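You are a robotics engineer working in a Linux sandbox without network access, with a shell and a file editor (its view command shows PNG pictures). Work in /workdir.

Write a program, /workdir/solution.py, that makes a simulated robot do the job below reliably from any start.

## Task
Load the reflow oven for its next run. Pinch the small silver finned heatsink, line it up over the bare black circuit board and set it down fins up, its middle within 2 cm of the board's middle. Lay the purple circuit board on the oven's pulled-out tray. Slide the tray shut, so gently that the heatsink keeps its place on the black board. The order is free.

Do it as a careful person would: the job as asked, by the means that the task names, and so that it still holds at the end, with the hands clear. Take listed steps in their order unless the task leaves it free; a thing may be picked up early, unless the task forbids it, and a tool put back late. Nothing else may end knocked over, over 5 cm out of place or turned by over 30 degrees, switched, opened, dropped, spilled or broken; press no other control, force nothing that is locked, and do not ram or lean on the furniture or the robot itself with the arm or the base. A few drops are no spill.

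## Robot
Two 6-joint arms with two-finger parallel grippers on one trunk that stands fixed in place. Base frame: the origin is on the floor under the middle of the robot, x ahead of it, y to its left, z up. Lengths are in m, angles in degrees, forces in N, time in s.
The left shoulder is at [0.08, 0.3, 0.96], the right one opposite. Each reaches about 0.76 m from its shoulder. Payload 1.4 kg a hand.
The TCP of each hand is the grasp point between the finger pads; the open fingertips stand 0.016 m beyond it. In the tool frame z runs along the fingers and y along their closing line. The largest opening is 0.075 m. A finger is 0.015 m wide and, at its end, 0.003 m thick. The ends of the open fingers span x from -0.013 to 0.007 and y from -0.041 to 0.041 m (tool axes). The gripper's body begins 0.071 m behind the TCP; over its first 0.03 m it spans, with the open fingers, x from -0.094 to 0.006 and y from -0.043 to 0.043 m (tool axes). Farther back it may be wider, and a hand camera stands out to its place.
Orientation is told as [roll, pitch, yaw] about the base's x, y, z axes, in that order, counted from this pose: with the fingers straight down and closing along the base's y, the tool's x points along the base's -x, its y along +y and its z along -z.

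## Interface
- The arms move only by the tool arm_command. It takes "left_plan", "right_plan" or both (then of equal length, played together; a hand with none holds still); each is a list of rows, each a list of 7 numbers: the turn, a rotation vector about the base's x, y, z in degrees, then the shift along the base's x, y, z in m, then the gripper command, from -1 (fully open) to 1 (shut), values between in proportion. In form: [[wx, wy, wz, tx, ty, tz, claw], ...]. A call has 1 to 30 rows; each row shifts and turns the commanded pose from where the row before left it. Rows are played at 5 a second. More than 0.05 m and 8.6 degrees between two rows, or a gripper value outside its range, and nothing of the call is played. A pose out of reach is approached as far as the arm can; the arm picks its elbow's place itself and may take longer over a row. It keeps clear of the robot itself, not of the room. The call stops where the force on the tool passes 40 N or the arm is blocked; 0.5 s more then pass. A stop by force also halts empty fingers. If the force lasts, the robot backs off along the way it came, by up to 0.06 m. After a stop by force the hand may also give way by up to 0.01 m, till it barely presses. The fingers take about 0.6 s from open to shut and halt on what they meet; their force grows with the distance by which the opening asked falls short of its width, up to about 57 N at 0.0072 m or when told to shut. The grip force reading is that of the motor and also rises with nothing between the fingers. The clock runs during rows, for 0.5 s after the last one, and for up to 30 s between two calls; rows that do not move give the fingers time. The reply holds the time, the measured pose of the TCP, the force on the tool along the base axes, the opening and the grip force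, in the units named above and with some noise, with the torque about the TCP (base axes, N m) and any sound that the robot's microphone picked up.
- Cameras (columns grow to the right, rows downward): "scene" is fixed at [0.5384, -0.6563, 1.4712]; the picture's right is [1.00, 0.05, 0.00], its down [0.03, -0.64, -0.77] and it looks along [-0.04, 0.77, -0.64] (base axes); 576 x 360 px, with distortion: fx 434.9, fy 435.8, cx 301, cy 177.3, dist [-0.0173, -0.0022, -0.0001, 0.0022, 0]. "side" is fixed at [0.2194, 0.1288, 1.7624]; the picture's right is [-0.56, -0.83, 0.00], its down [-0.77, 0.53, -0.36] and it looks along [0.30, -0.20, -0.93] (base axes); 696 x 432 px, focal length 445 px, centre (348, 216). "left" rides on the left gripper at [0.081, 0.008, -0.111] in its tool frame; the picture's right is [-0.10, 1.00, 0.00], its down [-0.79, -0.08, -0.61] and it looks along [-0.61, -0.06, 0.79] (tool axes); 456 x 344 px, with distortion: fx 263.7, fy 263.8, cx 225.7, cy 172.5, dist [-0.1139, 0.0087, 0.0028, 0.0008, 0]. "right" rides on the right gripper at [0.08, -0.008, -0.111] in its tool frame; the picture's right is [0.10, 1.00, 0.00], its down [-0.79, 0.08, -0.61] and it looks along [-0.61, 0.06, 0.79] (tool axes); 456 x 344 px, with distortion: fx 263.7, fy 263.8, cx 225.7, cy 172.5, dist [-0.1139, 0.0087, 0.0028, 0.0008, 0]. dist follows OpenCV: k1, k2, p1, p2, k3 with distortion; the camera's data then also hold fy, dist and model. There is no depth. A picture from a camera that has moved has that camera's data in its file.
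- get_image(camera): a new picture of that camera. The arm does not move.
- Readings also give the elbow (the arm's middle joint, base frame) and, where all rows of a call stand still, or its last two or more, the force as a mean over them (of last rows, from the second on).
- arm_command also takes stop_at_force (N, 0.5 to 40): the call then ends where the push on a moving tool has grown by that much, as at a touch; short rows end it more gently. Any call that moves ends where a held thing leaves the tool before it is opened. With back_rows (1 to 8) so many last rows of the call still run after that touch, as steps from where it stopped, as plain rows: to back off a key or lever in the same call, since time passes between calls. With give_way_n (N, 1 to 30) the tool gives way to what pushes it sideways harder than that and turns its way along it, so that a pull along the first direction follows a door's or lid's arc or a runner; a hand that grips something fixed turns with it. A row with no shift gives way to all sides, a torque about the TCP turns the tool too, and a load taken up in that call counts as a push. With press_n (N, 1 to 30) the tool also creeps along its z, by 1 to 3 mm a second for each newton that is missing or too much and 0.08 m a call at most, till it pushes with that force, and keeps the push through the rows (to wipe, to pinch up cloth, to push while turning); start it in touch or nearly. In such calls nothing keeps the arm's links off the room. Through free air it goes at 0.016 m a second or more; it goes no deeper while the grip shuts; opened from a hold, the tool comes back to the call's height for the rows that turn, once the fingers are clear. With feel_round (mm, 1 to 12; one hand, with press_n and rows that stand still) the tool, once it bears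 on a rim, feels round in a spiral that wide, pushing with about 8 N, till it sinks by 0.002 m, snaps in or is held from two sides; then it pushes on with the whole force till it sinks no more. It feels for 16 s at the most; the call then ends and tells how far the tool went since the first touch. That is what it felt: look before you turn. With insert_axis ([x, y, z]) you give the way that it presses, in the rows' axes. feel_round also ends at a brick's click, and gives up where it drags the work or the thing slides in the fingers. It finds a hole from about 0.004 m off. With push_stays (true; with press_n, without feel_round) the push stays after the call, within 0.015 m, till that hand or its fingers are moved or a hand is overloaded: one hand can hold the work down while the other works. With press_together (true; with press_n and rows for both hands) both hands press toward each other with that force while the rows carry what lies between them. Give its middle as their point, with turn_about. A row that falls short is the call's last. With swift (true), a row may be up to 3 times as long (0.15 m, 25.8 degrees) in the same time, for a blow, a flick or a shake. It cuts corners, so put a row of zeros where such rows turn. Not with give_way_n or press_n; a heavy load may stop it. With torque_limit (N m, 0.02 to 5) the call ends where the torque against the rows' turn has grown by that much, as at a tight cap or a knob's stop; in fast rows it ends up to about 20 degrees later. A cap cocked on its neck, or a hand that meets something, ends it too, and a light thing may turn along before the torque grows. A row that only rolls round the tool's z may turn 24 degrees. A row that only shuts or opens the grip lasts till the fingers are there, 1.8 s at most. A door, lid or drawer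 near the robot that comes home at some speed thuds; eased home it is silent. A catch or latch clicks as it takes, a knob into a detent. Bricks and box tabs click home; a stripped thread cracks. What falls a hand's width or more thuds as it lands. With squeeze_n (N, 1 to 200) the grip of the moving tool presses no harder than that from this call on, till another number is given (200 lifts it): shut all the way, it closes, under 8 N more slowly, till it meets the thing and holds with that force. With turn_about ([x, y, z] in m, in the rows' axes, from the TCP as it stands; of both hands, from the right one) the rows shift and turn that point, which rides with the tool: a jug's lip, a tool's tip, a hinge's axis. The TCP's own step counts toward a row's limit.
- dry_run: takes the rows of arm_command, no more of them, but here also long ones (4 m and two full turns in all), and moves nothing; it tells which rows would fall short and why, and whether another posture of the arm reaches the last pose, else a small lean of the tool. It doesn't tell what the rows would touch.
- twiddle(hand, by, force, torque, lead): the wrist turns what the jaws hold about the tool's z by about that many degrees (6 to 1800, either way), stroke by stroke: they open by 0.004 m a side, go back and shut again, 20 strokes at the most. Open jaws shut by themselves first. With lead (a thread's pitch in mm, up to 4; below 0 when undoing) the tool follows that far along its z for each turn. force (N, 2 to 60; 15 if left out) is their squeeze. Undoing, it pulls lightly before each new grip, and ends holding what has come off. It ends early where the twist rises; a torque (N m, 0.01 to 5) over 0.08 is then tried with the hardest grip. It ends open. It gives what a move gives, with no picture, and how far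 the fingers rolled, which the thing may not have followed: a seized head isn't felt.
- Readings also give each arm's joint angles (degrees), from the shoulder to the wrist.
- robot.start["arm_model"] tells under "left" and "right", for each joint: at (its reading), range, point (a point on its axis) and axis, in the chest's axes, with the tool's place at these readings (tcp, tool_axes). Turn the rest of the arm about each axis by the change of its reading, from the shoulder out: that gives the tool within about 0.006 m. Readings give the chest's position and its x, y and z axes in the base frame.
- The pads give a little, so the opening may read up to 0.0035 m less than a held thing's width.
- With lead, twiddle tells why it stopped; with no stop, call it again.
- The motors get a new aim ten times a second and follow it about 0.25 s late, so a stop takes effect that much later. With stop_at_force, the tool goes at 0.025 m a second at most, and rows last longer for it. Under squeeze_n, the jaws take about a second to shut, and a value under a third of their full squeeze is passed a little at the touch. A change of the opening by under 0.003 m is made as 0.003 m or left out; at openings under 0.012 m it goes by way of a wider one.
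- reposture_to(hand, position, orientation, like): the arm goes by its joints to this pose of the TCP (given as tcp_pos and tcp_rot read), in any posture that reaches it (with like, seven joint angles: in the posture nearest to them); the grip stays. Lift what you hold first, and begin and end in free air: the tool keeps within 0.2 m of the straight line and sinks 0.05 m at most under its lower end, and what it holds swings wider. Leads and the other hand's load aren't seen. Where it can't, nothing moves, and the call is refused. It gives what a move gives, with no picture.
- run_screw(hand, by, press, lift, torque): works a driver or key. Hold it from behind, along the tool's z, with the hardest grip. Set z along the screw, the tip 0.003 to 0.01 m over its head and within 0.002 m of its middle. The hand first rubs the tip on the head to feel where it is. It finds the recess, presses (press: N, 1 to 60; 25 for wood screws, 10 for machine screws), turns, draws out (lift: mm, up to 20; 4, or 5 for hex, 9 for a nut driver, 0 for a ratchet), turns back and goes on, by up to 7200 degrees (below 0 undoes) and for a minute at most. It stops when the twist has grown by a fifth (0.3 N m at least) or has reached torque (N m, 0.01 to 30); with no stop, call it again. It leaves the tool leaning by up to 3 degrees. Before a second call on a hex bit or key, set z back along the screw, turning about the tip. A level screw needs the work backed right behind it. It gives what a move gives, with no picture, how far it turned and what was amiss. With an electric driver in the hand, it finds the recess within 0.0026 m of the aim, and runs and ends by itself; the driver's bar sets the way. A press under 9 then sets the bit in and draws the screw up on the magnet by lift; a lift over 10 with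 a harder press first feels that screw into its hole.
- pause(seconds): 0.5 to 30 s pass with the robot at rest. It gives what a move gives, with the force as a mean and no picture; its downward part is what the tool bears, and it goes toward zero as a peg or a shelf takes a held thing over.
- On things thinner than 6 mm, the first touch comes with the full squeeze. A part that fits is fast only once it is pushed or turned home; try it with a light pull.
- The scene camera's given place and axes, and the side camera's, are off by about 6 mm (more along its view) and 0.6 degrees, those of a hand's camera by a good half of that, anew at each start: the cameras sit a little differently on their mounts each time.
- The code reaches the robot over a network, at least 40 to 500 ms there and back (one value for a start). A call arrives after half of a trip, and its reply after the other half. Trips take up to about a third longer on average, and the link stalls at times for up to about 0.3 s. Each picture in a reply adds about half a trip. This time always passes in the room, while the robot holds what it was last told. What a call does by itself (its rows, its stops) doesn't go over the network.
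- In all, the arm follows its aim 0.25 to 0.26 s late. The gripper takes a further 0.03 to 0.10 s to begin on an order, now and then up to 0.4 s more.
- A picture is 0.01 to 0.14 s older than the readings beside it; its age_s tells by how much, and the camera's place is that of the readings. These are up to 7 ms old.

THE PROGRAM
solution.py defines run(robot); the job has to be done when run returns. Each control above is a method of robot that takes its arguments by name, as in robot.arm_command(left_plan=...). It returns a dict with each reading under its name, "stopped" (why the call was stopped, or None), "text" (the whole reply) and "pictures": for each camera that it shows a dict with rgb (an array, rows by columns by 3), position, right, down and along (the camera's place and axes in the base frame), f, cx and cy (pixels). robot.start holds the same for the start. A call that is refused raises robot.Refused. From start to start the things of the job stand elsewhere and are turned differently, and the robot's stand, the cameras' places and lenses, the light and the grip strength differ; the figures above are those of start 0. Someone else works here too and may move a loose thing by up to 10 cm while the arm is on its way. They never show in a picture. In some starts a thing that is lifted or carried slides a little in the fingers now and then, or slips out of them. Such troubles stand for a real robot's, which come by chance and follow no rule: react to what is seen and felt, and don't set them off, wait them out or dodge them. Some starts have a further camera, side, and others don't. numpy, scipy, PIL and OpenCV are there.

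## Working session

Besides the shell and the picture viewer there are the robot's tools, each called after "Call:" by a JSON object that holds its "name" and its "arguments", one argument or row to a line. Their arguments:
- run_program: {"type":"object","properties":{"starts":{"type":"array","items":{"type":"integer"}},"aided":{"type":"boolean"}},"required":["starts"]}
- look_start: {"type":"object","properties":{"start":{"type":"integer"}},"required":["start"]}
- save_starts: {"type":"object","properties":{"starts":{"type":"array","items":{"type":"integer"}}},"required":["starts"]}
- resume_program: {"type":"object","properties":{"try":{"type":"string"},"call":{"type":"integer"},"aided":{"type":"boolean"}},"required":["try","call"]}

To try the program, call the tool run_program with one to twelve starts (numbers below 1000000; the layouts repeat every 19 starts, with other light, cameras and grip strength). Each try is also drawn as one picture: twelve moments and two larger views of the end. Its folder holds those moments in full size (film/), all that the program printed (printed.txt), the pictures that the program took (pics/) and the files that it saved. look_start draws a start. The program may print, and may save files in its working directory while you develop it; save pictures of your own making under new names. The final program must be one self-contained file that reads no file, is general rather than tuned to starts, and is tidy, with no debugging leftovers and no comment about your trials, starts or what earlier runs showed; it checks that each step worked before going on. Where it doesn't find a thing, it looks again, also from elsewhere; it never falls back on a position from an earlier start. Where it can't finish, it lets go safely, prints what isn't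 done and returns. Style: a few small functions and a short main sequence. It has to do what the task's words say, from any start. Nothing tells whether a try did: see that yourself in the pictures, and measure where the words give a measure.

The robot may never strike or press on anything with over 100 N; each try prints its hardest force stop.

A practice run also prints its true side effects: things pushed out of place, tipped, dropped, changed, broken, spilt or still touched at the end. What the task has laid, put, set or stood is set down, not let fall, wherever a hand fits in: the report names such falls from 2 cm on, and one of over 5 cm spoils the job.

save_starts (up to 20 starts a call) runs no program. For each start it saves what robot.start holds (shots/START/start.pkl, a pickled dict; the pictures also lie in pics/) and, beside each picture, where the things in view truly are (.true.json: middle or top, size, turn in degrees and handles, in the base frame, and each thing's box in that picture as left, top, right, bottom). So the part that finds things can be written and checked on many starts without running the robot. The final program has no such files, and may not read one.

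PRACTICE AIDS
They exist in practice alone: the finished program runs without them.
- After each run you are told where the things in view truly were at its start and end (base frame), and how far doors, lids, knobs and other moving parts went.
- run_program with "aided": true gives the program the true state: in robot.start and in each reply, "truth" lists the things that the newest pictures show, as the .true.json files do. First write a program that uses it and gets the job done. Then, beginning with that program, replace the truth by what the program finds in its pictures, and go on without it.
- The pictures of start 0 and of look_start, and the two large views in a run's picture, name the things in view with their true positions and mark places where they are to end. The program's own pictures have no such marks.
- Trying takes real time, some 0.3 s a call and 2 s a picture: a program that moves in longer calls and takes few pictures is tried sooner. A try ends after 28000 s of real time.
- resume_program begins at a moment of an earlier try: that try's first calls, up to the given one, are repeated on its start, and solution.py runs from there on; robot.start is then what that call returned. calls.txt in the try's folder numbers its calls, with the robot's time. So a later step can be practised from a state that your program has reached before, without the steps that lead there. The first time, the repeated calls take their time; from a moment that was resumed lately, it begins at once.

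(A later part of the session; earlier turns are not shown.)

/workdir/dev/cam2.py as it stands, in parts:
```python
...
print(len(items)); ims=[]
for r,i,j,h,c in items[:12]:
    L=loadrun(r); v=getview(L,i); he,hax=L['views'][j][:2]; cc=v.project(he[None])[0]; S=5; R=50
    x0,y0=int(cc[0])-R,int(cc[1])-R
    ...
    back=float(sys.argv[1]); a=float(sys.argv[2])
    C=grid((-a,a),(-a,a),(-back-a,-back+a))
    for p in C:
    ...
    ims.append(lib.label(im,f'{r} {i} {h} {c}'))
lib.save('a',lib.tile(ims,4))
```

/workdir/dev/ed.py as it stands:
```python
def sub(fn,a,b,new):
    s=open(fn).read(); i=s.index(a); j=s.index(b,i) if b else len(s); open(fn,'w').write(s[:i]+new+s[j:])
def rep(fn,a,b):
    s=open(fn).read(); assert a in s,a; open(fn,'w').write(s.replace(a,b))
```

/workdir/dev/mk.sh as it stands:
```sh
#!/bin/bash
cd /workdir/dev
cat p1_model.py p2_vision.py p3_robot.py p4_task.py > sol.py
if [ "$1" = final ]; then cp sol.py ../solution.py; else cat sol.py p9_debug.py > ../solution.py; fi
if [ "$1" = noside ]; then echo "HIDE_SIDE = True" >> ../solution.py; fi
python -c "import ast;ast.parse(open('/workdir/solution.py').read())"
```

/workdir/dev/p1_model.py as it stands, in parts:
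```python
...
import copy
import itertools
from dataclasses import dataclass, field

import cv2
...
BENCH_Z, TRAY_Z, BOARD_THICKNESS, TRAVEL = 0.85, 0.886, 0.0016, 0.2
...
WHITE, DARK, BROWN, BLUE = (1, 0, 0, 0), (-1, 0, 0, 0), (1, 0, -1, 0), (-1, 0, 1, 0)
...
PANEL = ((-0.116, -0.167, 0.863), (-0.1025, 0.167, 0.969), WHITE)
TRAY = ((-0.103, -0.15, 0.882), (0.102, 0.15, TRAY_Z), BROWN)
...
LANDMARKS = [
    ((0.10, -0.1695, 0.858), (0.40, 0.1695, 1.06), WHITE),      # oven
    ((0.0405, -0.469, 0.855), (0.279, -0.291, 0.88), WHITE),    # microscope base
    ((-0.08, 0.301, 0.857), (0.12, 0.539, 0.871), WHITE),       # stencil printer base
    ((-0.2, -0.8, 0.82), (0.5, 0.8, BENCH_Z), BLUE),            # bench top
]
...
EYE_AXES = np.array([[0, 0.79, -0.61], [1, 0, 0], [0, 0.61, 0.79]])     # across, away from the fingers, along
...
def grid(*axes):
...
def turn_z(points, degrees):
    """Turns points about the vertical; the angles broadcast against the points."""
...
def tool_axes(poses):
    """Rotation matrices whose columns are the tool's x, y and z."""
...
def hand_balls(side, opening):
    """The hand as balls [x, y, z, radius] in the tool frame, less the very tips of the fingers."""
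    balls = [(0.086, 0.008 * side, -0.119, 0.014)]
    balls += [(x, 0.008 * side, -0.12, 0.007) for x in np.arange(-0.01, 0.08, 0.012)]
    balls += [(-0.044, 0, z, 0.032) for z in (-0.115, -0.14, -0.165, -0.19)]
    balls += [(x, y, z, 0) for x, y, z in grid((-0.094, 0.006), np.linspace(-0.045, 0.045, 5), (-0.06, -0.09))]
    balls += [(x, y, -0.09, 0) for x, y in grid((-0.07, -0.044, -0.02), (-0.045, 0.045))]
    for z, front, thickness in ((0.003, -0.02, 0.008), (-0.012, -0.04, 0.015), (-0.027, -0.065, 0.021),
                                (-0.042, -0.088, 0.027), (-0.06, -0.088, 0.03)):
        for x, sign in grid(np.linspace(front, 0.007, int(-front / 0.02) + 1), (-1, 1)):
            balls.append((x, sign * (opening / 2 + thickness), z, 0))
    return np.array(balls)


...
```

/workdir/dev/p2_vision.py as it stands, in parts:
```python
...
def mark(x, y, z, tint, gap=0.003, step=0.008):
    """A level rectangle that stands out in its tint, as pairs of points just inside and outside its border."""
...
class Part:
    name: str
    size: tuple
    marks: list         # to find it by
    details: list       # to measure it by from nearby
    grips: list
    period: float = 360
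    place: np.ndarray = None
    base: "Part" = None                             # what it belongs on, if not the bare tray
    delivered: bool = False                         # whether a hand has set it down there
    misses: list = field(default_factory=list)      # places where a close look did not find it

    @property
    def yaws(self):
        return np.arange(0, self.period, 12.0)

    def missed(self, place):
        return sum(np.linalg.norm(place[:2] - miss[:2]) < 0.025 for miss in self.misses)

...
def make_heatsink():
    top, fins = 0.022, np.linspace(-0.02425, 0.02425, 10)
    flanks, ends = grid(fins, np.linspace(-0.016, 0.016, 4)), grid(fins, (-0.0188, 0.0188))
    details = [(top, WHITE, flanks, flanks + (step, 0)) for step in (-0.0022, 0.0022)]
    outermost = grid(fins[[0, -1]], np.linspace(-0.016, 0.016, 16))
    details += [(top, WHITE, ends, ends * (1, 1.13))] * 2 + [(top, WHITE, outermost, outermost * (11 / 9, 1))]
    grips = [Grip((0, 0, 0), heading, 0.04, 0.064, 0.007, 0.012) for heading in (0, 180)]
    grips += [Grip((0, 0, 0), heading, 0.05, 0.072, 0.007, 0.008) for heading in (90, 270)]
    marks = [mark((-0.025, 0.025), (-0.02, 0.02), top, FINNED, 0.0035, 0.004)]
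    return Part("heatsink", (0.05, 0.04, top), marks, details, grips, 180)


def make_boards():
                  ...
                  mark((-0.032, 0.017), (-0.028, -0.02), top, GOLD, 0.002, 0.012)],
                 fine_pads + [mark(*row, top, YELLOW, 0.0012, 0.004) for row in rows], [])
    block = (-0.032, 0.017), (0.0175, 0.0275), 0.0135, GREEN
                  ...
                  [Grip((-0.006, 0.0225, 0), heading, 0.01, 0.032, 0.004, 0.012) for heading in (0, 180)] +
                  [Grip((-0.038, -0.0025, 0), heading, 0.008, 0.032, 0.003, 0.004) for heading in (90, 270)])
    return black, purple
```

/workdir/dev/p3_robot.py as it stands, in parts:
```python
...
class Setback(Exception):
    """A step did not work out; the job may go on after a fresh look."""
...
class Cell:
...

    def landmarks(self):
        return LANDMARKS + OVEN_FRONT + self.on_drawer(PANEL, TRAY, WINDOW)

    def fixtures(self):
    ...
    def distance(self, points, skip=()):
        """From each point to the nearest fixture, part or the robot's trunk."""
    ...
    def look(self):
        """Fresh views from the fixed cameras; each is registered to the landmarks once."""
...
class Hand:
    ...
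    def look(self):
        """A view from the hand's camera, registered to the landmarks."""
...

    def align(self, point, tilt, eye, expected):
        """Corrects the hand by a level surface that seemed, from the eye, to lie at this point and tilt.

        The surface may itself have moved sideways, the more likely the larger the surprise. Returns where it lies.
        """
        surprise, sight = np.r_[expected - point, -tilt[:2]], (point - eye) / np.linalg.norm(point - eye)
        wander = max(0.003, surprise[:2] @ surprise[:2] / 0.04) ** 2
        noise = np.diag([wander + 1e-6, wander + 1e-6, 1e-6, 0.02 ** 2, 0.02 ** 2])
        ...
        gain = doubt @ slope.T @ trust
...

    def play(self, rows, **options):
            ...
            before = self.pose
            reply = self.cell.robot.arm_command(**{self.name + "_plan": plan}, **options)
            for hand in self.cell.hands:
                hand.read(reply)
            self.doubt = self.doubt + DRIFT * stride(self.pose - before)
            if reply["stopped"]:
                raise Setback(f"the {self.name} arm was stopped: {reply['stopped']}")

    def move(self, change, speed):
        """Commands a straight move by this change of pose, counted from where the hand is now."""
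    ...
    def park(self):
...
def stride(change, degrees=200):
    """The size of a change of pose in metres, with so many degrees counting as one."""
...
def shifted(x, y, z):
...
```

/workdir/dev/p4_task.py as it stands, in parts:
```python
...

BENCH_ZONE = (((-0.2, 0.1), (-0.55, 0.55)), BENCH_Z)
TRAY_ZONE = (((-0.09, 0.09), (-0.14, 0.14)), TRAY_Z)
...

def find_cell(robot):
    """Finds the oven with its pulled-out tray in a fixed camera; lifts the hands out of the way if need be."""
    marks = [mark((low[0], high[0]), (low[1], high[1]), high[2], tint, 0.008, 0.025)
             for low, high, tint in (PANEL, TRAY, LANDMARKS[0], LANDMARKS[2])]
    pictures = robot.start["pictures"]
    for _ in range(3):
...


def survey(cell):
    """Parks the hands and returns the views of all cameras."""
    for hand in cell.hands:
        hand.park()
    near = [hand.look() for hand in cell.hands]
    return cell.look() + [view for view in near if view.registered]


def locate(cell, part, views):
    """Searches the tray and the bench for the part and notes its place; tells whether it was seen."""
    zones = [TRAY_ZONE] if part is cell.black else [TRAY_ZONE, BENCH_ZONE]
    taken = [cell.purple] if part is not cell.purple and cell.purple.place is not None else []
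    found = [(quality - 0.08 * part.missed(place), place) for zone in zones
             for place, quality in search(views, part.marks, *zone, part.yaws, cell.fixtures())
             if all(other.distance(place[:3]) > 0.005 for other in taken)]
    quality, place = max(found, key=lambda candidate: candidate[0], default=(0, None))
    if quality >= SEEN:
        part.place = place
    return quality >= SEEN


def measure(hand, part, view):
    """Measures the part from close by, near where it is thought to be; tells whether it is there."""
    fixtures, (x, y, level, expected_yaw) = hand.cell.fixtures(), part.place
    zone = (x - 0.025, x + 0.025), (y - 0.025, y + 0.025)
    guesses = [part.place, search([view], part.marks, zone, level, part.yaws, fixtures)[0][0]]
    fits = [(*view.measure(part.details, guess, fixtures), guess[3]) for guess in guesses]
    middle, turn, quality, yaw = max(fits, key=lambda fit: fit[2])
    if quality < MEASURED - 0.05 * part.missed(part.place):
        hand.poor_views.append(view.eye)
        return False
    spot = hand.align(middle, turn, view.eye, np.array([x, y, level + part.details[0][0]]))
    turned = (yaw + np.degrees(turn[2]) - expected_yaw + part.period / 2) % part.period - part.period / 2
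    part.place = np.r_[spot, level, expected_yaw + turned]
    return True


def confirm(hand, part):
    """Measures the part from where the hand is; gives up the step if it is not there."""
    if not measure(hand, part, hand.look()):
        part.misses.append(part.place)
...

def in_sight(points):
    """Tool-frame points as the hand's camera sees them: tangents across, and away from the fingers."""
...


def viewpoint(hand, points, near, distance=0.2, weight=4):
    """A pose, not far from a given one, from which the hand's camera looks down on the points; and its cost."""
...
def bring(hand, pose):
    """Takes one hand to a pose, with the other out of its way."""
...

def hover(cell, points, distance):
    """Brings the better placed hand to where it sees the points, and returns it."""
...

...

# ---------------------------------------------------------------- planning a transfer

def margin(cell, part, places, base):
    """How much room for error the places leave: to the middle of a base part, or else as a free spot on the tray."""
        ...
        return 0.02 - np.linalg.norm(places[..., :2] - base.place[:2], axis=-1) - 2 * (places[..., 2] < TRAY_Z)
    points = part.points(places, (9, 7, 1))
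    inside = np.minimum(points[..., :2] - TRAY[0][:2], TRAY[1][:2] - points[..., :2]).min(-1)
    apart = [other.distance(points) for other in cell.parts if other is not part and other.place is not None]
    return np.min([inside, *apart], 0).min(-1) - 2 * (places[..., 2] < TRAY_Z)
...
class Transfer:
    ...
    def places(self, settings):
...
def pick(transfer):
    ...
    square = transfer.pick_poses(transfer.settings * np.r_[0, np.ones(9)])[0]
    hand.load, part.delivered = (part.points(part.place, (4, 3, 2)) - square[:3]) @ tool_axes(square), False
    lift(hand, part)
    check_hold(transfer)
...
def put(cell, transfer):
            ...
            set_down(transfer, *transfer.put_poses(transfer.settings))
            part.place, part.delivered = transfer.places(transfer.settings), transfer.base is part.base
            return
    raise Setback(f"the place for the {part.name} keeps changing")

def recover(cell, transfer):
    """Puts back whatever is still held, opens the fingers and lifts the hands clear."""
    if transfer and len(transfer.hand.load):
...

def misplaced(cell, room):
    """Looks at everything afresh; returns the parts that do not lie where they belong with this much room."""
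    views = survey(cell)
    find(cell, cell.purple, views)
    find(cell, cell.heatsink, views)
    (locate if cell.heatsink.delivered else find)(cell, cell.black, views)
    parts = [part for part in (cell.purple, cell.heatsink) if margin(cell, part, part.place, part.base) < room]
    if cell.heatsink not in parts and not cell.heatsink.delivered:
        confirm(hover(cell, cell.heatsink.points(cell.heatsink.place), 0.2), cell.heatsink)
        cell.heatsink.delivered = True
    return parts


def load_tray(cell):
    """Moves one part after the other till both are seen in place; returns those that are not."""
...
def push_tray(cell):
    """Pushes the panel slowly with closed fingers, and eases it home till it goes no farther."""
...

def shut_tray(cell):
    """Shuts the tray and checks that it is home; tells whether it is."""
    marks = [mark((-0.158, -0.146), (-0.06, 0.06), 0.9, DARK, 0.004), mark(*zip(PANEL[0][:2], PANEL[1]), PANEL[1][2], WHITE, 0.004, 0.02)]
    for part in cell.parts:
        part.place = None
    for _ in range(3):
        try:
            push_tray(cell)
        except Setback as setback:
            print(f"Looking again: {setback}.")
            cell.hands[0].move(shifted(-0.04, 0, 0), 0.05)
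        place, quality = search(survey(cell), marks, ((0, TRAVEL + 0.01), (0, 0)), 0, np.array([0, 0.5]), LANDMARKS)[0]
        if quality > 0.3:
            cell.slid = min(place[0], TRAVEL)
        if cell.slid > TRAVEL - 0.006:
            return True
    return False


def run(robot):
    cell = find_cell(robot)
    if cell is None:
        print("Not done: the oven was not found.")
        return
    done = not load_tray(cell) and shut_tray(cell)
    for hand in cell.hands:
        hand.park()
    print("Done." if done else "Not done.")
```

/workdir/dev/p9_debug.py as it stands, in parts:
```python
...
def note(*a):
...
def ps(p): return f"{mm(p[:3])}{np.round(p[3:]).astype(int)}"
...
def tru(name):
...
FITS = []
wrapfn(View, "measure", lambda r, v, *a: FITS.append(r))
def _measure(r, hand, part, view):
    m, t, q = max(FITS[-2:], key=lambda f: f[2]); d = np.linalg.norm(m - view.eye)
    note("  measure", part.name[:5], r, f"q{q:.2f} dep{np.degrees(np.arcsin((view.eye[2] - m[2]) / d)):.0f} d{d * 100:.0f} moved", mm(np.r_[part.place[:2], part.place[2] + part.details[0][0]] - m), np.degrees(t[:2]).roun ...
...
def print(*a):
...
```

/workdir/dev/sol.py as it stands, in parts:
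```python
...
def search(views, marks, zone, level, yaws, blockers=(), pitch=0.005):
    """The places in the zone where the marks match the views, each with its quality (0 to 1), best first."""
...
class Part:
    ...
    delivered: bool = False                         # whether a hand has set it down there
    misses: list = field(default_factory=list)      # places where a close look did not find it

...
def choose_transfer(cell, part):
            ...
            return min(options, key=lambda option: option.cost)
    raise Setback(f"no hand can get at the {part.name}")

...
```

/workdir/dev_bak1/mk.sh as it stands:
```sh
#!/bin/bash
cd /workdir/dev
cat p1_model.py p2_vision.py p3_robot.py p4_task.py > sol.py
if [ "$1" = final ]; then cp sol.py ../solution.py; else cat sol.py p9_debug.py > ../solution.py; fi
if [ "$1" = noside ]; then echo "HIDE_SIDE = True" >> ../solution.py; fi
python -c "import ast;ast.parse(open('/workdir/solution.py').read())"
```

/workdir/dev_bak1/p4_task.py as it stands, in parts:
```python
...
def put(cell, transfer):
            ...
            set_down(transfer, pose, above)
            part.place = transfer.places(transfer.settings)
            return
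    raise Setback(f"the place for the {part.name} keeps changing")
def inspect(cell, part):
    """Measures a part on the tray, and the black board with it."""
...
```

View /workdir/view/a.png

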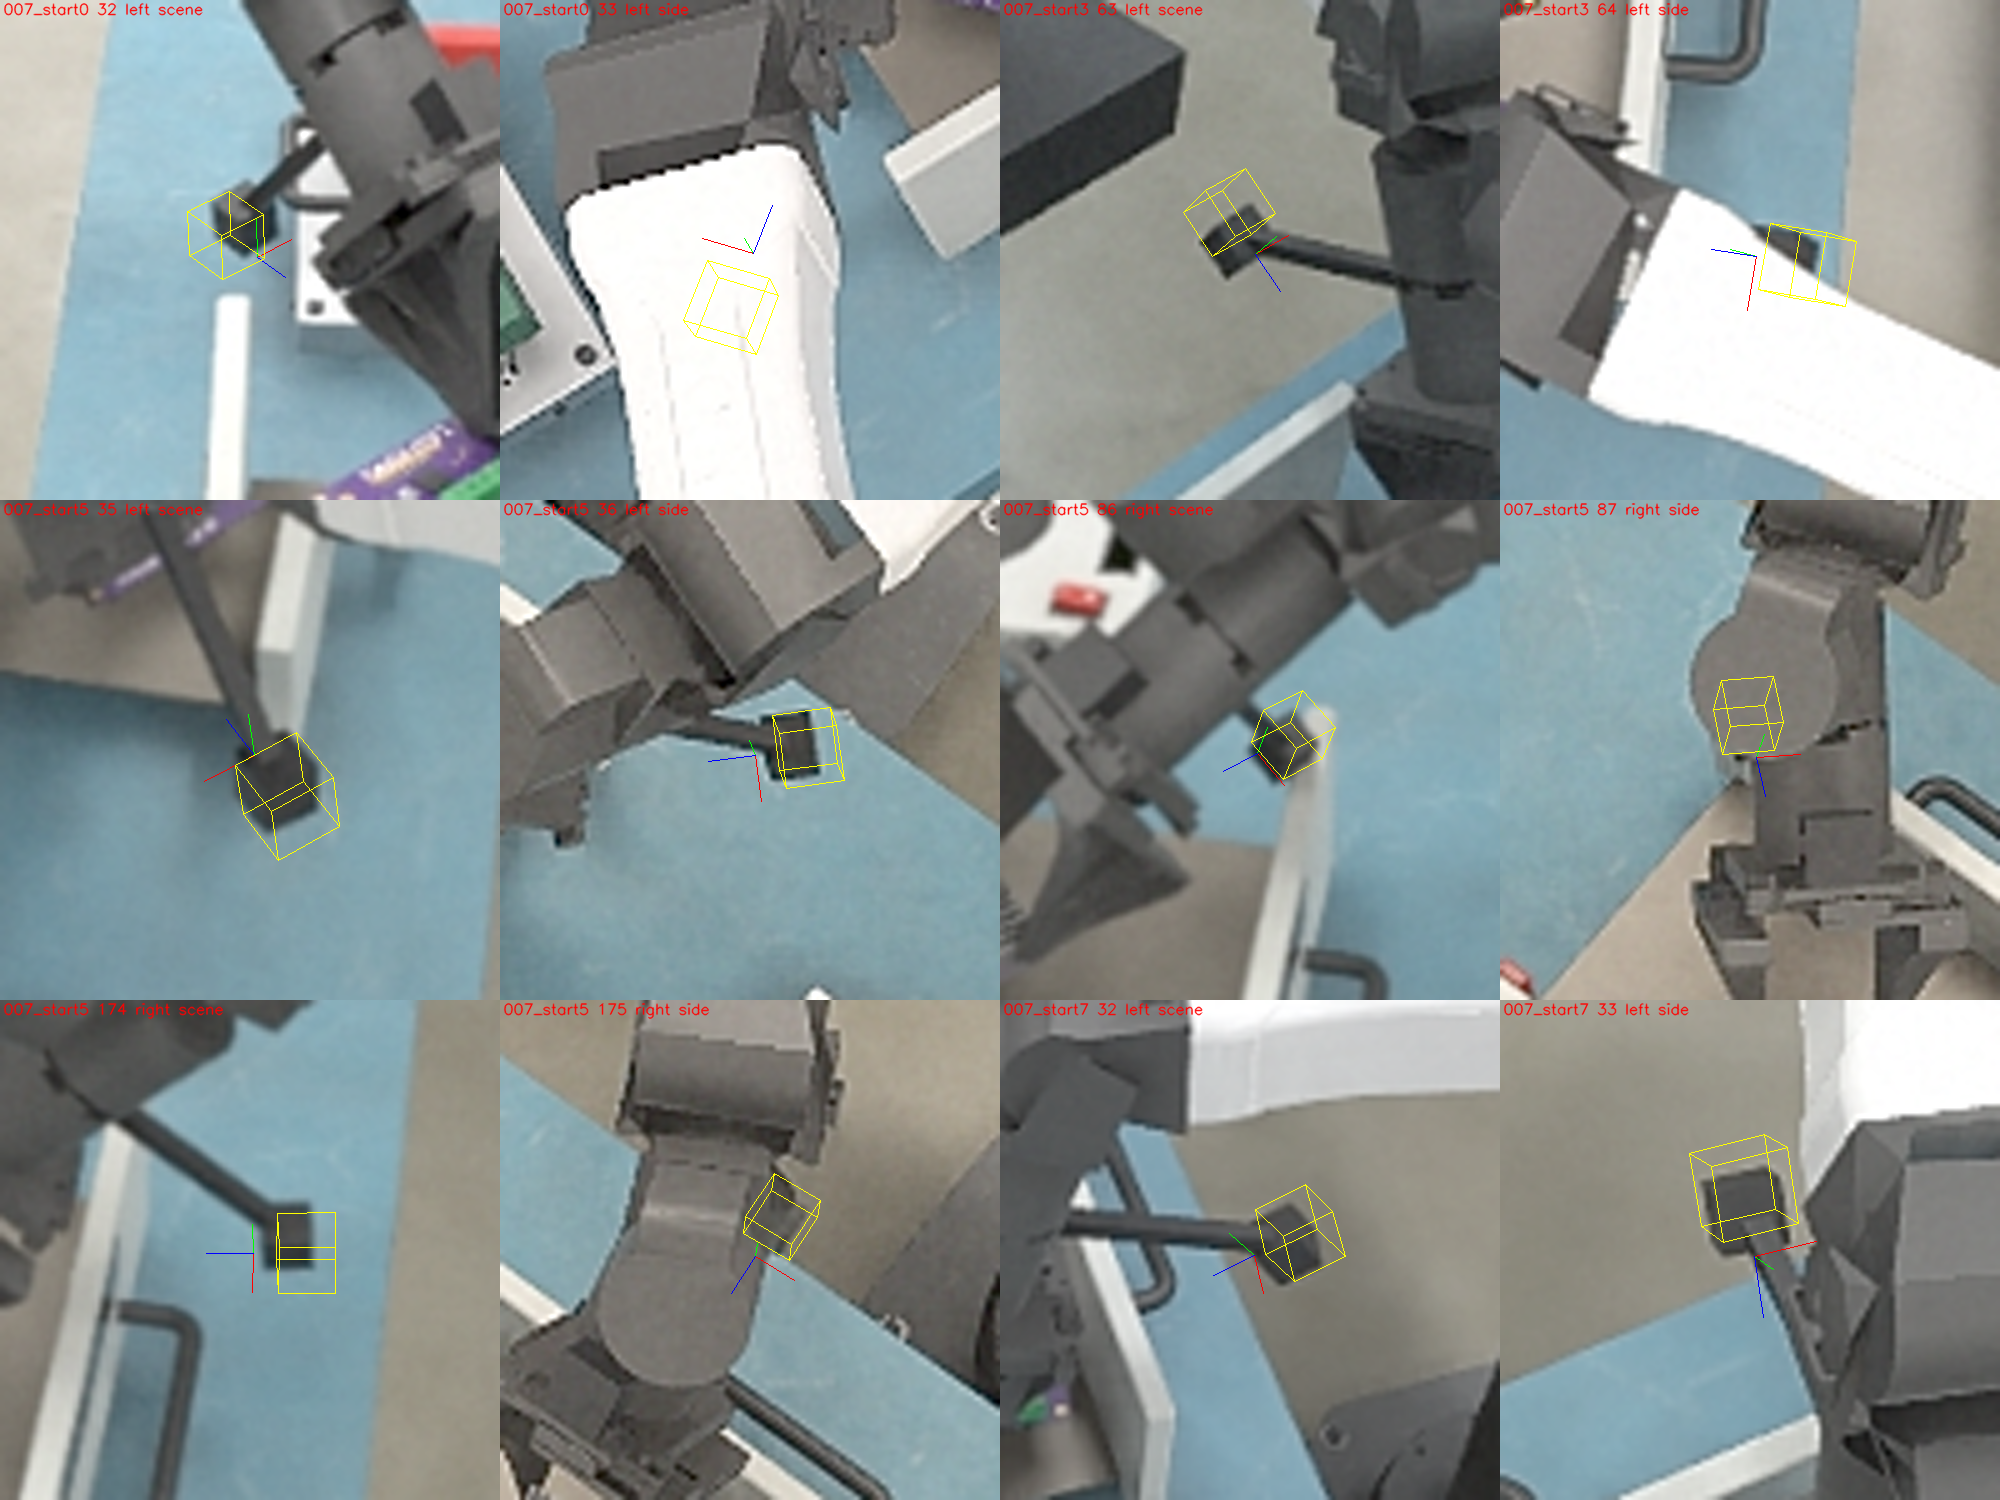

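```bash
cd /workdir/dev; sed -i 's/C=grid((-a,a),(-a,a),(-back-a,-back+a))/d=float(sys.argv[3]); C=grid((-a,a),(-a,a),(-back-d,-back+d))/; s/items\[:12\]/items[4:]/; s/S=5; R=50/S=8; R=22/; s/tile(ims,4)/tile(ims,6)/' cam2.py; python cam2.py 0.0145 0.011 0.008
```

```text
22
```

View /workdir/view/a.png

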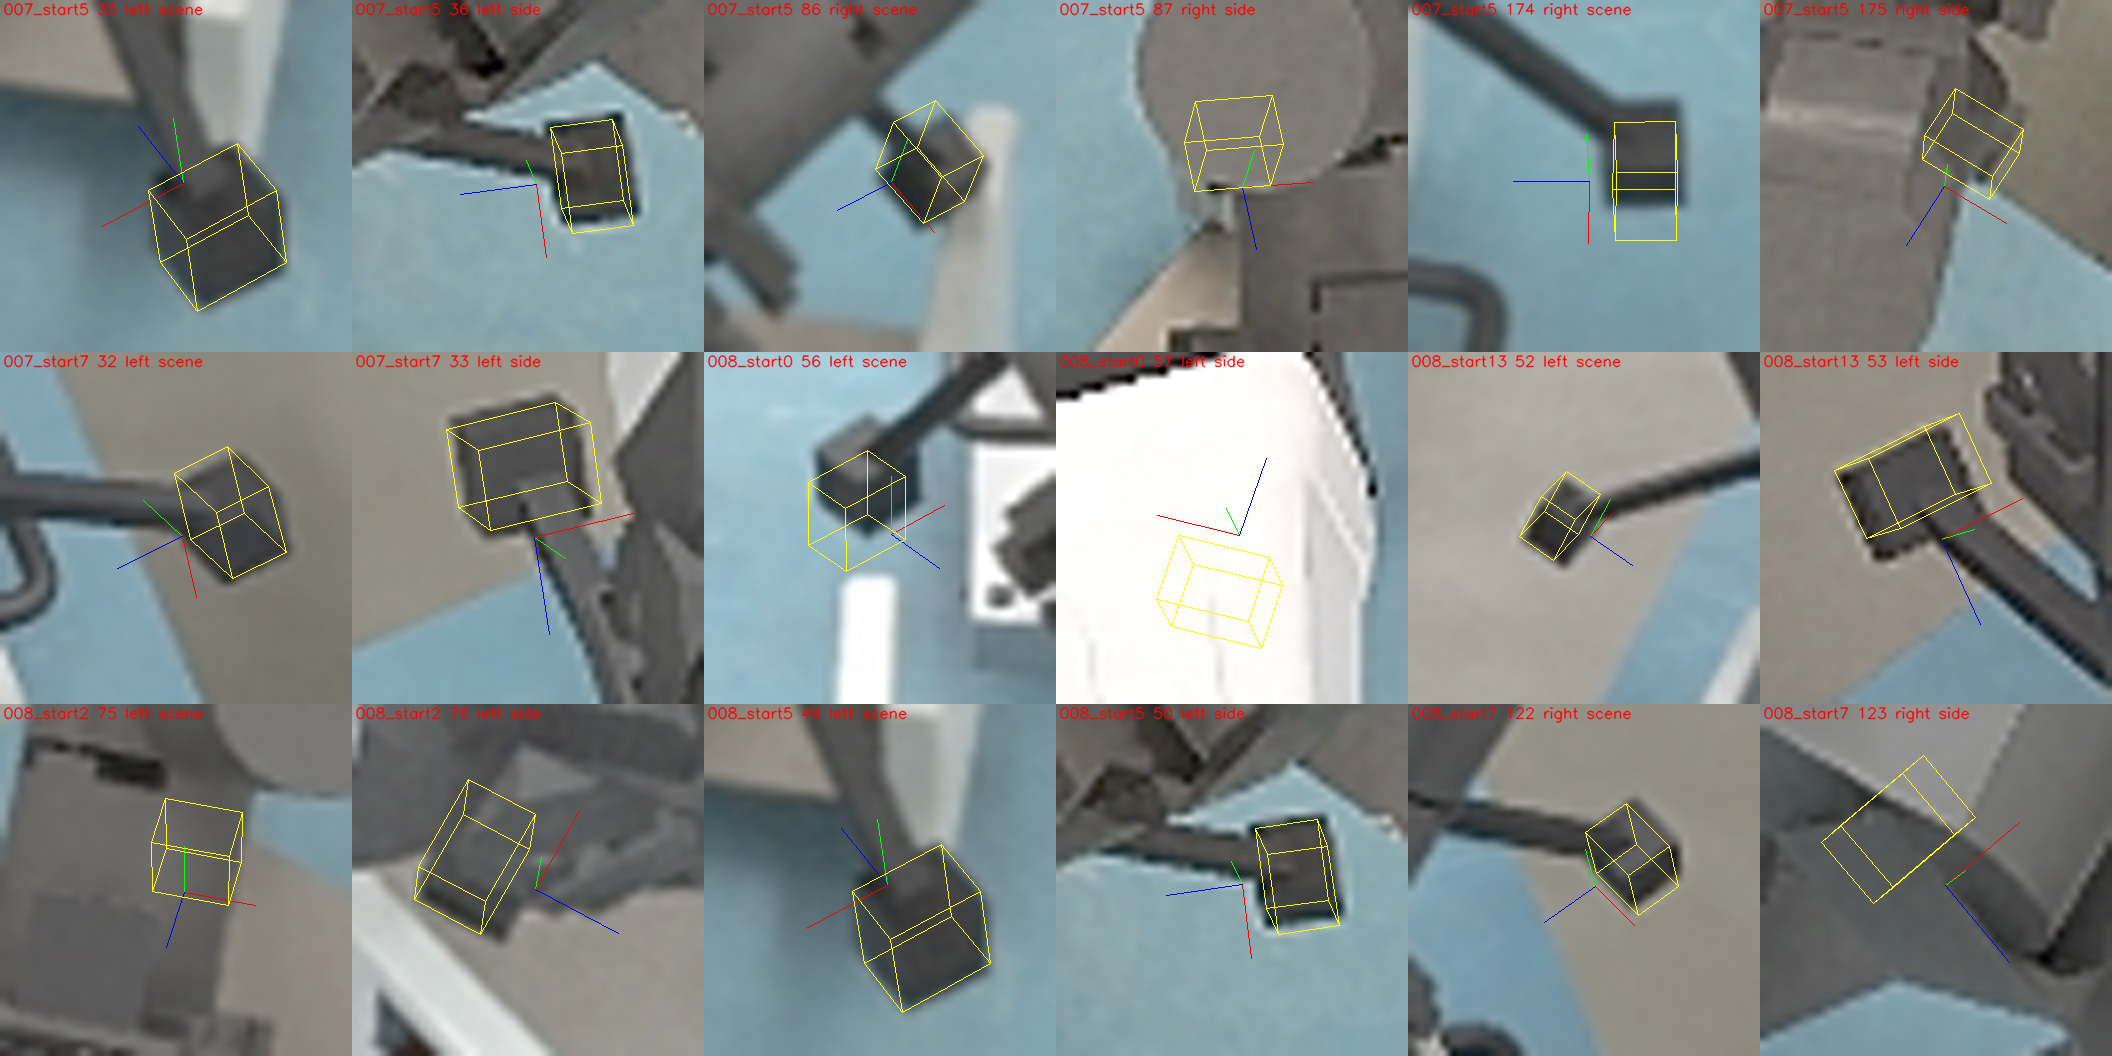

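```bash
cd /workdir/dev; cat tp.py; python - <<'E'
from ed import *
rep('p1_model.py','''    balls = [(0.086, 0.008 * side, -0.119, 0.014)]
    balls += [(x, 0.008 * side, -0.12, 0.007) for x in np.arange(-0.01, 0.08, 0.012)]
''','''    housing = np.array([0.0895, 0.009 * side, -0.1225])
    balls = [(*housing, 0.014)]
    balls += [(*housing + turn_z(EYE_AXES @ corner, 6 * side), 0.001) for corner in grid(*[(-0.0095, 0.0095)] * 3)]
    balls += [(x, 0.008 * side, -0.121, 0.006) for x in np.arange(-0.01, 0.08, 0.012)]
''')
E
./mk.sh; time python tp.py 2>&1 | cut -c1-220
```

```text
import lib, sys, time
from sol import *
from multiprocessing import Pool
np.set_printoptions(suppress=True,linewidth=200,precision=3)
class R: pass
def mm(v): return np.round(np.asarray(v)*1000).astype(int)
def mkcell(s):
    d,th=lib.load(s); t=np.array(th['reflow oven tray']['top'])*[1,1,0]
    r=R(); r.start=d; c=Cell(r,np.r_[t,0])
    for p,n,z in zip(c.parts,('heatsink','bare bus board','lighting board'),(BENCH_Z,TRAY_Z,BENCH_Z)):
        p.place=np.r_[(np.array(th[n]['centre'])-t)[:2],z,th[n]['yaw']]
    return c
def vp(h,pts,near):
    p,c=viewpoint(h,pts,near); ax=tool_axes(p); e=p[:3]+ax@EYE; t=pts.mean(0); d=np.linalg.norm(t-e)
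    return f"dep{np.degrees(np.arcsin((e[2]-t[2])/d)):.0f} d{d*100:.0f} hid{hidden(pts,e,h.cell.fixtures()).mean():.1f} g{mm(h.gaps(p,h.opening).min())} c{c:.1f}"
def one(s):
    c=mkcell(s); out=[]
    for p in (c.purple,c.heatsink):
        try:
            t=choose_transfer(c,p); S=t.settings; h=t.hand
            a=vp(h,p.points(p.place),t.pick_poses(S)[1])
            sq=t.pick_poses(S*np.r_[0,np.ones(9)])[0]; h.load=(p.points(p.place)-sq[:3])@tool_axes(sq); h.opening=t.grip.width
            b=vp(h,c.black.points(c.black.place),t.put_poses(S)[1]); h.load=NO_LOAD; h.opening=.075
            out.append(f"{s} {p.name[:4]} {h.name[0]} {'base' if t.base else 'free'} h{t.grip.heading} off{S[1]*1e3:.0f} pit{S[2]:.0f} {mm(S[4:6])} yaw{S[6]:.0f} cost{t.cost:.1f} {mm(t.gaps(t.pick_poses(S),t.grip.opening).min())} {mm(t.gaps(t.put_poses(S),t.grip.release).min())} | {a} | {b}")
            p.place=t.places(S)
        except Setback as e: out.append(f'{s} {e}')
    return "\n".join(out)
if __name__=='__main__':
    with Pool(2) as P: print("\n".join(P.map(one,list(map(int,sys.argv[1:])) or range(19))))
0 purp l free h90 off2 pit44 [-20  67] yaw-49 cost1.4 12 11 | dep39 d21 hid0.0 g46 c0.5 | dep25 d30 hid0.0 g15 c5.6
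0 heat r base h270 off9 pit49 [-6 -2] yaw49 cost5.2 6 7 | dep35 d22 hid0.0 g34 c1.0 | dep31 d25 hid0.0 g20 c2.2
1 purp l free h90 off1 pit19 [-23  55] yaw4 cost0.8 15 15 | dep41 d21 hid0.0 g26 c0.9 | dep42 d22 hid0.0 g33 c1.3
1 heat r base h0 off4 pit41 [0 0] yaw41 cost1.0 17 17 | dep40 d20 hid0.0 g52 c0.3 | dep34 d22 hid0.0 g35 c0.9
2 purp l free h180 off9 pit34 [-41 109] yaw0 cost2.4 15 15 | dep41 d20 hid0.0 g41 c0.3 | dep35 d24 hid0.0 g23 c1.8
2 heat r base h0 off10 pit47 [0 0] yaw62 cost1.5 16 16 | dep36 d21 hid0.0 g29 c0.9 | dep34 d24 hid0.0 g23 c1.9
3 purp l free h0 off4 pit24 [-20 109] yaw0 cost1.6 16 15 | dep44 d21 hid0.0 g51 c0.2 | dep40 d22 hid0.2 g25 c3.2
3 heat r base h180 off3 pit47 [ 3 -1] yaw71 cost1.5 16 14 | dep40 d20 hid0.0 g51 c0.4 | dep34 d24 hid0.0 g25 c2.0
4 purp l free h180 off5 pit23 [-27 -87] yaw-12 cost0.9 16 16 | dep66 d22 hid0.0 g20 c1.1 | dep44 d21 hid0.0 g50 c1.7
4 heat r base h0 off2 pit39 [0 0] yaw66 cost0.9 17 17 | dep40 d20 hid0.0 g51 c0.3 | dep35 d23 hid0.0 g27 c1.1
5 purp l free h90 off3 pit29 [-26  75] yaw-45 cost1.3 14 13 | dep39 d21 hid0.1 g33 c1.0 | dep30 d25 hid0.0 g22 c2.7
5 heat r base h90 off4 pit45 [-9  3] yaw58 cost3.1 16 7 | dep39 d20 hid0.0 g52 c0.4 | dep34 d24 hid0.0 g28 c1.6
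6 purp l free h180 off6 pit33 [-19  94] yaw-2 cost1.3 14 15 | dep41 d21 hid0.0 g51 c0.2 | dep33 d25 hid0.0 g20 c2.1
6 heat r base h0 off7 pit45 [-2  0] yaw62 cost1.5 16 13 | dep40 d20 hid0.0 g54 c0.4 | dep34 d24 hid0.0 g25 c1.7
7 purp l free h0 off4 pit17 [-29  92] yaw-4 cost1.2 14 16 | dep50 d21 hid0.0 g21 c0.8 | dep34 d23 hid0.0 g27 c3.5
7 heat r base h0 off0 pit38 [ 4 -2] yaw13 cost2.6 17 11 | dep41 d20 hid0.0 g51 c0.3 | dep31 d25 hid0.0 g21 c2.9
8 purp l free h180 off3 pit25 [-28  89] yaw-7 cost0.9 16 16 | dep42 d20 hid0.2 g26 c1.4 | dep35 d24 hid0.0 g27 c2.2
8 heat r base h180 off3 pit22 [0 0] yaw1 cost1.1 14 19 | dep41 d21 hid0.0 g31 c0.6 | dep43 d23 hid0.0 g35 c1.7
9 purp l free h180 off5 pit44 [21 63] yaw-63 cost1.0 13 13 | dep40 d21 hid0.0 g51 c0.5 | dep27 d29 hid0.0 g19 c4.4
9 heat r base h90 off0 pit19 [0 0] yaw12 cost0.9 19 19 | dep59 d19 hid0.0 g25 c0.6 | dep38 d23 hid0.0 g33 c1.6
10 purp l free h0 off6 pit28 [-14  87] yaw0 cost0.8 16 15 | dep41 d21 hid0.0 g49 c0.3 | dep35 d24 hid0.1 g22 c3.1
10 heat r base h270 off1 pit46 [-2  0] yaw63 cost1.5 16 12 | dep40 d20 hid0.0 g51 c0.5 | dep35 d23 hid0.0 g29 c1.5
11 purp l free h180 off5 pit48 [19 71] yaw-59 cost1.8 13 11 | dep40 d22 hid0.0 g36 c0.8 | dep22 d31 hid0.0 g12 c6.8
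11 heat r base h270 off4 pit32 [0 0] yaw2 cost0.9 18 18 | dep41 d20 hid0.0 g49 c0.2 | dep31 d23 hid0.0 g25 c2.4
12 purp l free h90 off2 pit38 [-15  59] yaw-53 cost1.2 11 13 | dep42 d21 hid0.0 g49 c0.5 | dep31 d25 hid0.0 g26 c2.6
12 heat r base h0 off8 pit49 [0 0] yaw32 cost1.1 15 15 | dep40 d20 hid0.0 g53 c0.5 | dep31 d23 hid0.0 g29 c1.3
13 purp l free h0 off8 pit31 [-9 90] yaw-1 cost1.5 15 14 | dep35 d22 hid0.1 g28 c1.5 | dep31 d25 hid0.0 g17 c2.9
13 heat r base h0 off13 pit58 [-4 -4] yaw59 cost2.3 14 13 | dep40 d20 hid0.0 g53 c0.6 | dep25 d26 hid0.0 g19 c3.3
14 purp l free h180 off8 pit48 [27 70] yaw-58 cost1.4 13 11 | dep40 d21 hid0.0 g53 c0.5 | dep25 d30 hid0.0 g12 c6.3
14 heat r base h0 off0 pit30 [ 2 -2] yaw4 cost1.4 18 13 | dep41 d20 hid0.0 g44 c0.2 | dep32 d24 hid0.0 g26 c2.5
15 purp l free h0 off7 pit23 [-10  96] yaw0 cost1.0 16 16 | dep41 d22 hid0.0 g30 c0.8 | dep35 d23 hid0.0 g30 c2.1
15 heat r base h0 off10 pit46 [-4 -1] yaw58 cost2.1 16 11 | dep40 d20 hid0.0 g38 c0.5 | dep31 d25 hid0.0 g26 c2.2
16 purp l free h270 off1 pit4 [14 84] yaw-82 cost2.3 11 10 | dep61 d21 hid0.0 g20 c0.8 | dep43 d24 hid0.0 g31 c1.5
16 heat r base h180 off8 pit52 [3 0] yaw91 cost1.8 15 15 | dep40 d20 hid0.0 g52 c0.5 | dep31 d23 hid0.0 g23 c2.2
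17 purp l free h90 off0 pit15 [-28  61] yaw2 cost0.8 16 15 | dep50 d22 hid0.0 g38 c0.9 | dep42 d22 hid0.0 g28 c1.6
17 heat r base h180 off8 pit48 [0 0] yaw57 cost1.2 16 14 | dep40 d20 hid0.0 g52 c0.5 | dep31 d23 hid0.0 g29 c1.5
18 purp l free h180 off6 pit42 [ 9 82] yaw-75 cost1.3 14 13 | dep39 d22 hid0.0 g44 c0.7 | dep34 d24 hid0.0 g22 c2.1
18 heat r base h0 off7 pit48 [1 0] yaw72 cost1.7 15 15 | dep36 d22 hid0.0 g30 c1.0 | dep31 d23 hid0.0 g26 c1.7
real	0m26.597s
user	0m47.026s
sys	0m0.731s
```

```bash
cd /workdir/runs; cat 00[678]_*/notes.txt | grep "search" | grep " 4 views" | python3 -c "
import sys,re,collections
import numpy as np
D=collections.defaultdict(list)
for l in sys.stdin:
    m=re.search(r'search (\w+) 4 views \[(.*?)\]\[(.*?)\] q([\d.]+) next([\d.]+) true \[(.*?)\]',l)
    if not m: continue
    p=np.array(m[2].split(),float); t=np.array(m[6].split(),float)
    ok=np.linalg.norm(p[:2]-t[:2])<12
    D[m[1],'tray' if p[2]>870 else 'bench',ok].append((float(m[4]),float(m[5])))
for k,v in sorted(D.items()):
    v=np.array(v); print(k,len(v),'q',np.percentile(v[:,0],[0,10,50,90,100]).round(2),'next',np.percentile(v[:,1],[50,100]).round(2))
"
```

```text
('black', 'tray', np.False_) 4 q [0.47 0.48 0.51 0.57 0.59] next [0.46 0.59]
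('black', 'tray', np.True_) 48 q [0.31 0.37 0.57 0.79 0.83] next [0.26 0.61]
('heats', 'bench', np.False_) 20 q [0.39 0.4  0.46 0.5  0.55] next [0.42 0.5 ]
('heats', 'bench', np.True_) 32 q [0.63 0.66 0.81 0.92 0.92] next [0.46 0.56]
('heats', 'tray', np.False_) 40 q [0.32 0.33 0.43 0.55 0.6 ] next [0.3  0.44]
('heats', 'tray', np.True_) 9 q [0.48 0.5  0.63 0.76 0.8 ] next [0.32 0.42]
('purpl', 'bench', np.False_) 21 q [0.07 0.12 0.12 0.14 0.16] next [0.12 0.14]
('purpl', 'bench', np.True_) 27 q [0.23 0.24 0.61 0.72 0.76] next [0.2  0.26]
('purpl', 'tray', np.False_) 21 q [0.15 0.16 0.22 0.26 0.28] next [0.18 0.19]
('purpl', 'tray', np.True_) 38 q [0.46 0.46 0.57 0.69 0.7 ] next [0.24 0.3 ]
```

```bash
cd /workdir/dev; python - <<'E'
from ed import *
rep('p2_vision.py','''    grips: list
    period: float = 360
''','''    grips: list
    clear: float        # a match of its marks that nothing else comes up to
    period: float = 360
''')
rep('p2_vision.py','marks, details, grips, 180)','marks, details, grips, 0.62, 180)')
rep('p2_vision.py',"for row in rows], [])","for row in rows], [], 0.38)")
rep('p2_vision.py',"for heading in (90, 270)])\n    return black","for heading in (90, 270)], 0.4)\n    return black")
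rep('p3_robot.py','''    def align(self, point, tilt, eye, expected):
        """Corrects the hand by a level surface that seemed, from the eye, to lie at this point and tilt.

        The surface may itself have moved sideways, the more likely the larger the surprise. Returns where it lies.
        """''','''    def align(self, point, tilt, eye, expected, play):
        """Corrects the hand by a level surface that seemed, from the eye, to lie at this point and tilt.

        The surface may itself be off sideways by the play, or by more if the surprise is large. Returns where it lies.
        """''')
rep('p3_robot.py','wander = max(0.003, ','wander = max(play, ')
rep('p3_robot.py','''    def landmarks(self):''','''    def tray(self):
        """The low and high corner of what is out of the oven of the tray's top."""
        return np.add(TRAY[0][:2], (self.slid, 0)), np.array(TRAY[1][:2])

    def landmarks(self):''')
sub('p4_task.py','BENCH_ZONE =','def find_cell','''BENCH_ZONE = (-0.2, 0.1), (-0.55, 0.55)
MEASURED = 0.68                                                 # the match of a part's details that proves it


def top_mark(box, gap, step):
    low, high, tint = box
    return mark((low[0], high[0]), (low[1], high[1]), high[2], tint, gap, step)


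''')
rep('p4_task.py','''    marks = [mark((low[0], high[0]), (low[1], high[1]), high[2], tint, 0.008, 0.025)
             for low, high, tint in (PANEL, TRAY, LANDMARKS[0], LANDMARKS[2])]
''','''    marks = [top_mark(box, 0.008, 0.025) for box in (PANEL, TRAY, LANDMARKS[0], LANDMARKS[2])]
''')
sub('p4_task.py','def survey','def in_sight','''def survey(cell):
    """Parks the hands, notes how far the drawer has slid in, and returns the views of all cameras."""
    for hand in cell.hands:
        hand.park()
    near = [hand.look() for hand in cell.hands]
    views = cell.look() + [view for view in near if view.registered]
    marks = [mark((-0.158, -0.146), (-0.06, 0.06), 0.9, DARK, 0.004), top_mark(PANEL, 0.004, 0.02)]
    place, quality = search(views, marks, ((0, TRAVEL), (0, 0)), 0, np.array([0, 0.5]), LANDMARKS)[0]
    if quality > 0.3 and abs(place[0] - cell.slid) > 0.005:
        cell.slid = np.clip(place[0], 0, TRAVEL)
    return views


def sightings(cell, part, views):
    """Where on the tray or the bench the views seem to show the part, as (place, match), the best first."""
    low, high = cell.tray()
    zones = [(np.c_[low + 0.012, high - 0.012], TRAY_Z)] + [(BENCH_ZONE, BENCH_Z)] * bool(part.grips)
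    taken = [cell.purple] if part is not cell.purple and cell.purple.place is not None else []
    found = [(place, quality - 0.1 * part.missed(place)) for zone in zones
             for place, quality in search(views, part.marks, *zone, part.yaws, cell.fixtures())
             if all(other.distance(place[:3]) > 0.005 for other in taken)]
    return sorted(found, key=lambda sighting: -sighting[1])


def locate(cell, part, views):
    """Notes the part's place if the views show it clearly; if not, returns the places most worth a closer look."""
    found = sightings(cell, part, views)
    if found[0][1] < part.clear:
        return [place for place, _ in found[:2]]
    part.place = found[0][0]
    return []


def measure(hand, part, view, lead=None):
    """Measures the part from close by, near a lead or else near its known place; tells whether it is there."""
    near, play = (part.place, 0.003) if lead is None else (lead, 0.03)
    fixtures, (x, y, level, expected_yaw) = hand.cell.fixtures(), near
    zone = (x - 0.025, x + 0.025), (y - 0.025, y + 0.025)
    guesses = [near, search([view], part.marks, zone, level, part.yaws, fixtures)[0][0]]
    fits = [(*view.measure(part.details, guess, fixtures), guess[3]) for guess in guesses]
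    middle, turn, quality, yaw = max(fits, key=lambda fit: fit[2])
    if quality < MEASURED:
        hand.poor_views.append(view.eye)
        return False
    spot = hand.align(middle, turn, view.eye, np.array([x, y, level + part.details[0][0]]), play)
    turned = (yaw + np.degrees(turn[2]) - expected_yaw + part.period / 2) % part.period - part.period / 2
    part.place = np.r_[spot, level, expected_yaw + turned]
    return True


def confirm(hand, part):
    """Measures the part from where the hand is; gives up the step if it is not there."""
    if not measure(hand, part, hand.look()):
        part.misses.append(part.place)
        raise Setback(f"the {part.name} is not where it seemed to be")


''')
sub('p4_task.py','def hover','# ---------------------------------------------------------------- planning','''def inspect(cell, part, lead):
    """Looks at a place with the better placed hand; tells whether the part was measured there or elsewhere in view."""
    points = lead[:3] + grid((-0.035, 0, 0.035), (-0.035, 0, 0.035), (0.01,))
    options = [(*viewpoint(hand, points, hand.pose, 0.21, 0.5), hand) for hand in cell.hands]
    pose, _, hand = min(options, key=lambda option: option[1])
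    bring(hand, pose)
    view = hand.look()
    leads = [lead] + [place for place, _ in sightings(cell, part, [view])[:2]]
    return any(measure(hand, part, view, place) for place in leads)


def find(cell, part, views):
    """Finds the part in the given views; if they leave doubt, looks for it from close by."""
    leads = locate(cell, part, views)
    if not leads:
        return
    if part.place is not None:
        leads = [part.place] + [lead for lead in leads if stride(lead[:2] - part.place[:2]) > 0.03]
    spots = [(0, y, TRAY_Z, 0) for y in (-0.07, 0.07)]
    spots += [(x, y, BENCH_Z, 0) for x, y in grid((-0.13, -0.02), (-0.4, -0.24, 0.24, 0.4)) if part.grips]
    leads += sorted(np.array(spots), key=lambda spot: stride(spot[:2] - leads[0][:2]))
    if not any(inspect(cell, part, lead) for lead in leads):
        raise Setback(f"the {part.name} is nowhere to be seen")


''')
rep('p4_task.py','''    points = part.points(places, (9, 7, 1))
    inside = np.minimum(points[..., :2] - TRAY[0][:2], TRAY[1][:2] - points[..., :2]).min(-1)
''','''    points, (low, high) = part.points(places, (9, 7, 1)), cell.tray()
    inside = np.minimum(points[..., :2] - low, high - points[..., :2]).min(-1)
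''')
sub('p4_task.py','def misplaced','def load_tray','''def misplaced(cell, room):
    """Looks at everything afresh; returns the parts that do not lie where they belong with this much room."""
    views = survey(cell)
    find(cell, cell.purple, views)
    find(cell, cell.heatsink, views)
    covered = cell.black.place is not None and margin(cell, cell.heatsink, cell.heatsink.place, cell.black) > -0.04
    (locate if covered else find)(cell, cell.black, views)
    return [part for part in (cell.purple, cell.heatsink) if margin(cell, part, part.place, part.base) < room]


''')
rep('p4_task.py','''    hand.load, part.delivered = (part.points(part.place, (4, 3, 2)) - square[:3]) @ tool_axes(square), False
''','''    hand.load = (part.points(part.place, (4, 3, 2)) - square[:3]) @ tool_axes(square)
''')
rep('p4_task.py','''            part.place, part.delivered = transfer.places(transfer.settings), transfer.base is part.base
''','''            part.place = transfer.places(transfer.settings)
''')
rep('p2_vision.py','''    delivered: bool = False                         # whether a hand has set it down there
''','')
sub('p4_task.py','def shut_tray',None,'''def shut_tray(cell):
    """Shuts the tray and checks that it is home; tells whether it is."""
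    for part in cell.parts:
        part.place = None
    for _ in range(4):
        try:
            push_tray(cell)
            survey(cell)
            if cell.slid > TRAVEL - 0.005:
                return True
        except Setback as setback:
            print(f"Trying again: {setback}.")
            with suppress(Setback):
                cell.hands[0].move(shifted(-0.04, 0, 0), 0.05)
                survey(cell)
    return False


def run(robot):
    cell = find_cell(robot)
    if cell is None:
        print("Nothing is done: the oven with its pulled-out tray was not found.")
        return
    undone = [f"the {part.name} is not in place" for part in load_tray(cell)]
    if undone or not shut_tray(cell):
        undone.append("the tray is not shut")
    for hand in cell.hands:
        with suppress(Setback):
            hand.park()
    print(f"Not done: {'; '.join(undone)}." if undone else "Done: the tray is loaded and shut.")
''')
rep('p4_task.py','''    recover(cell, transfer)
    return parts''','''    with suppress(Setback):
        recover(cell, transfer)
    return parts''')
rep('p1_model.py','import itertools\n','import itertools\nfrom contextlib import suppress\n')
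rep('p3_robot.py','''            reply = self.cell.robot.arm_command(**{self.name + "_plan": plan}, **options)
''','''            try:
                reply = self.cell.robot.arm_command(**{self.name + "_plan": plan}, **options)
            except self.cell.robot.Refused as refusal:
                raise Setback(f"a move of the {self.name} arm was refused: {refusal}") from refusal
''')
rep('p9_debug.py','def _measure(r, hand, part, view):','def _measure(r, hand, part, view, lead=None):')
rep('p9_debug.py','''    m, t, q = max(FITS''','''    if not r:
        note("  measure", part.name[:5], r, f"q{max(f[2] for f in FITS[-2:]):.2f}", ps(part.place if lead is None else lead), tru(part.name)); return
    m, t, q = max(FITS''')
E
grep -n "stride(lead\|stride(spot" p4_task.py; grep -n "def stride" -A3 p3_robot.py
```

```text
141:        leads = [part.place] + [lead for lead in leads if stride(lead[:2] - part.place[:2]) > 0.03]
144:    leads += sorted(np.array(spots), key=lambda spot: stride(spot[:2] - leads[0][:2]))
263:def stride(change, degrees=200):
264-    """The size of a change of pose in metres, with so many degrees counting as one."""
265-    return np.sqrt((change[..., :3] ** 2).sum(-1) + (change[..., 3:] ** 2).sum(-1) / degrees ** 2)
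266-
```

```bash
cd /workdir/dev; python - <<'E'
from ed import *
rep('p4_task.py','''    """Finds the part in the given views; if they leave doubt, looks for it from close by."""
    leads = locate(cell, part, views)
    if not leads:
        return
''','''    """Finds the part in the given views; looks from close by if they leave doubt, or if it may be on its base."""
    leads = locate(cell, part, views)
    if not leads and (part.base is None or part.place[2] < TRAY_Z):
        return
''')
rep('p4_task.py','stride(lead[:2] - part.place[:2])','np.linalg.norm(lead[:2] - part.place[:2])')
rep('p4_task.py','stride(spot[:2] - leads[0][:2])','np.linalg.norm(spot[:2] - leads[0][:2])')
rep('p4_task.py','''    low, high = cell.tray()
    zones = [(np.c_[low + 0.012, high - 0.012], TRAY_Z)] +''','''    (low, high), level = cell.tray(), TRAY_Z + (part.base.size[2] if part.base else 0)
    zones = [(np.c_[low + 0.012, high - 0.012], level)] +''')
rep('p4_task.py','''    raise Setback(f"no hand can get at''','''    part.misses.append(part.place)
    raise Setback(f"no hand can get at''')
rep('p2_vision.py','# places where a close look did not find it','# places where it seemed to be, but could not be got')
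E
./mk.sh; python -c "import sol"; python -m pyflakes sol.py 2>/dev/null | head
```

```text
(no output)
```

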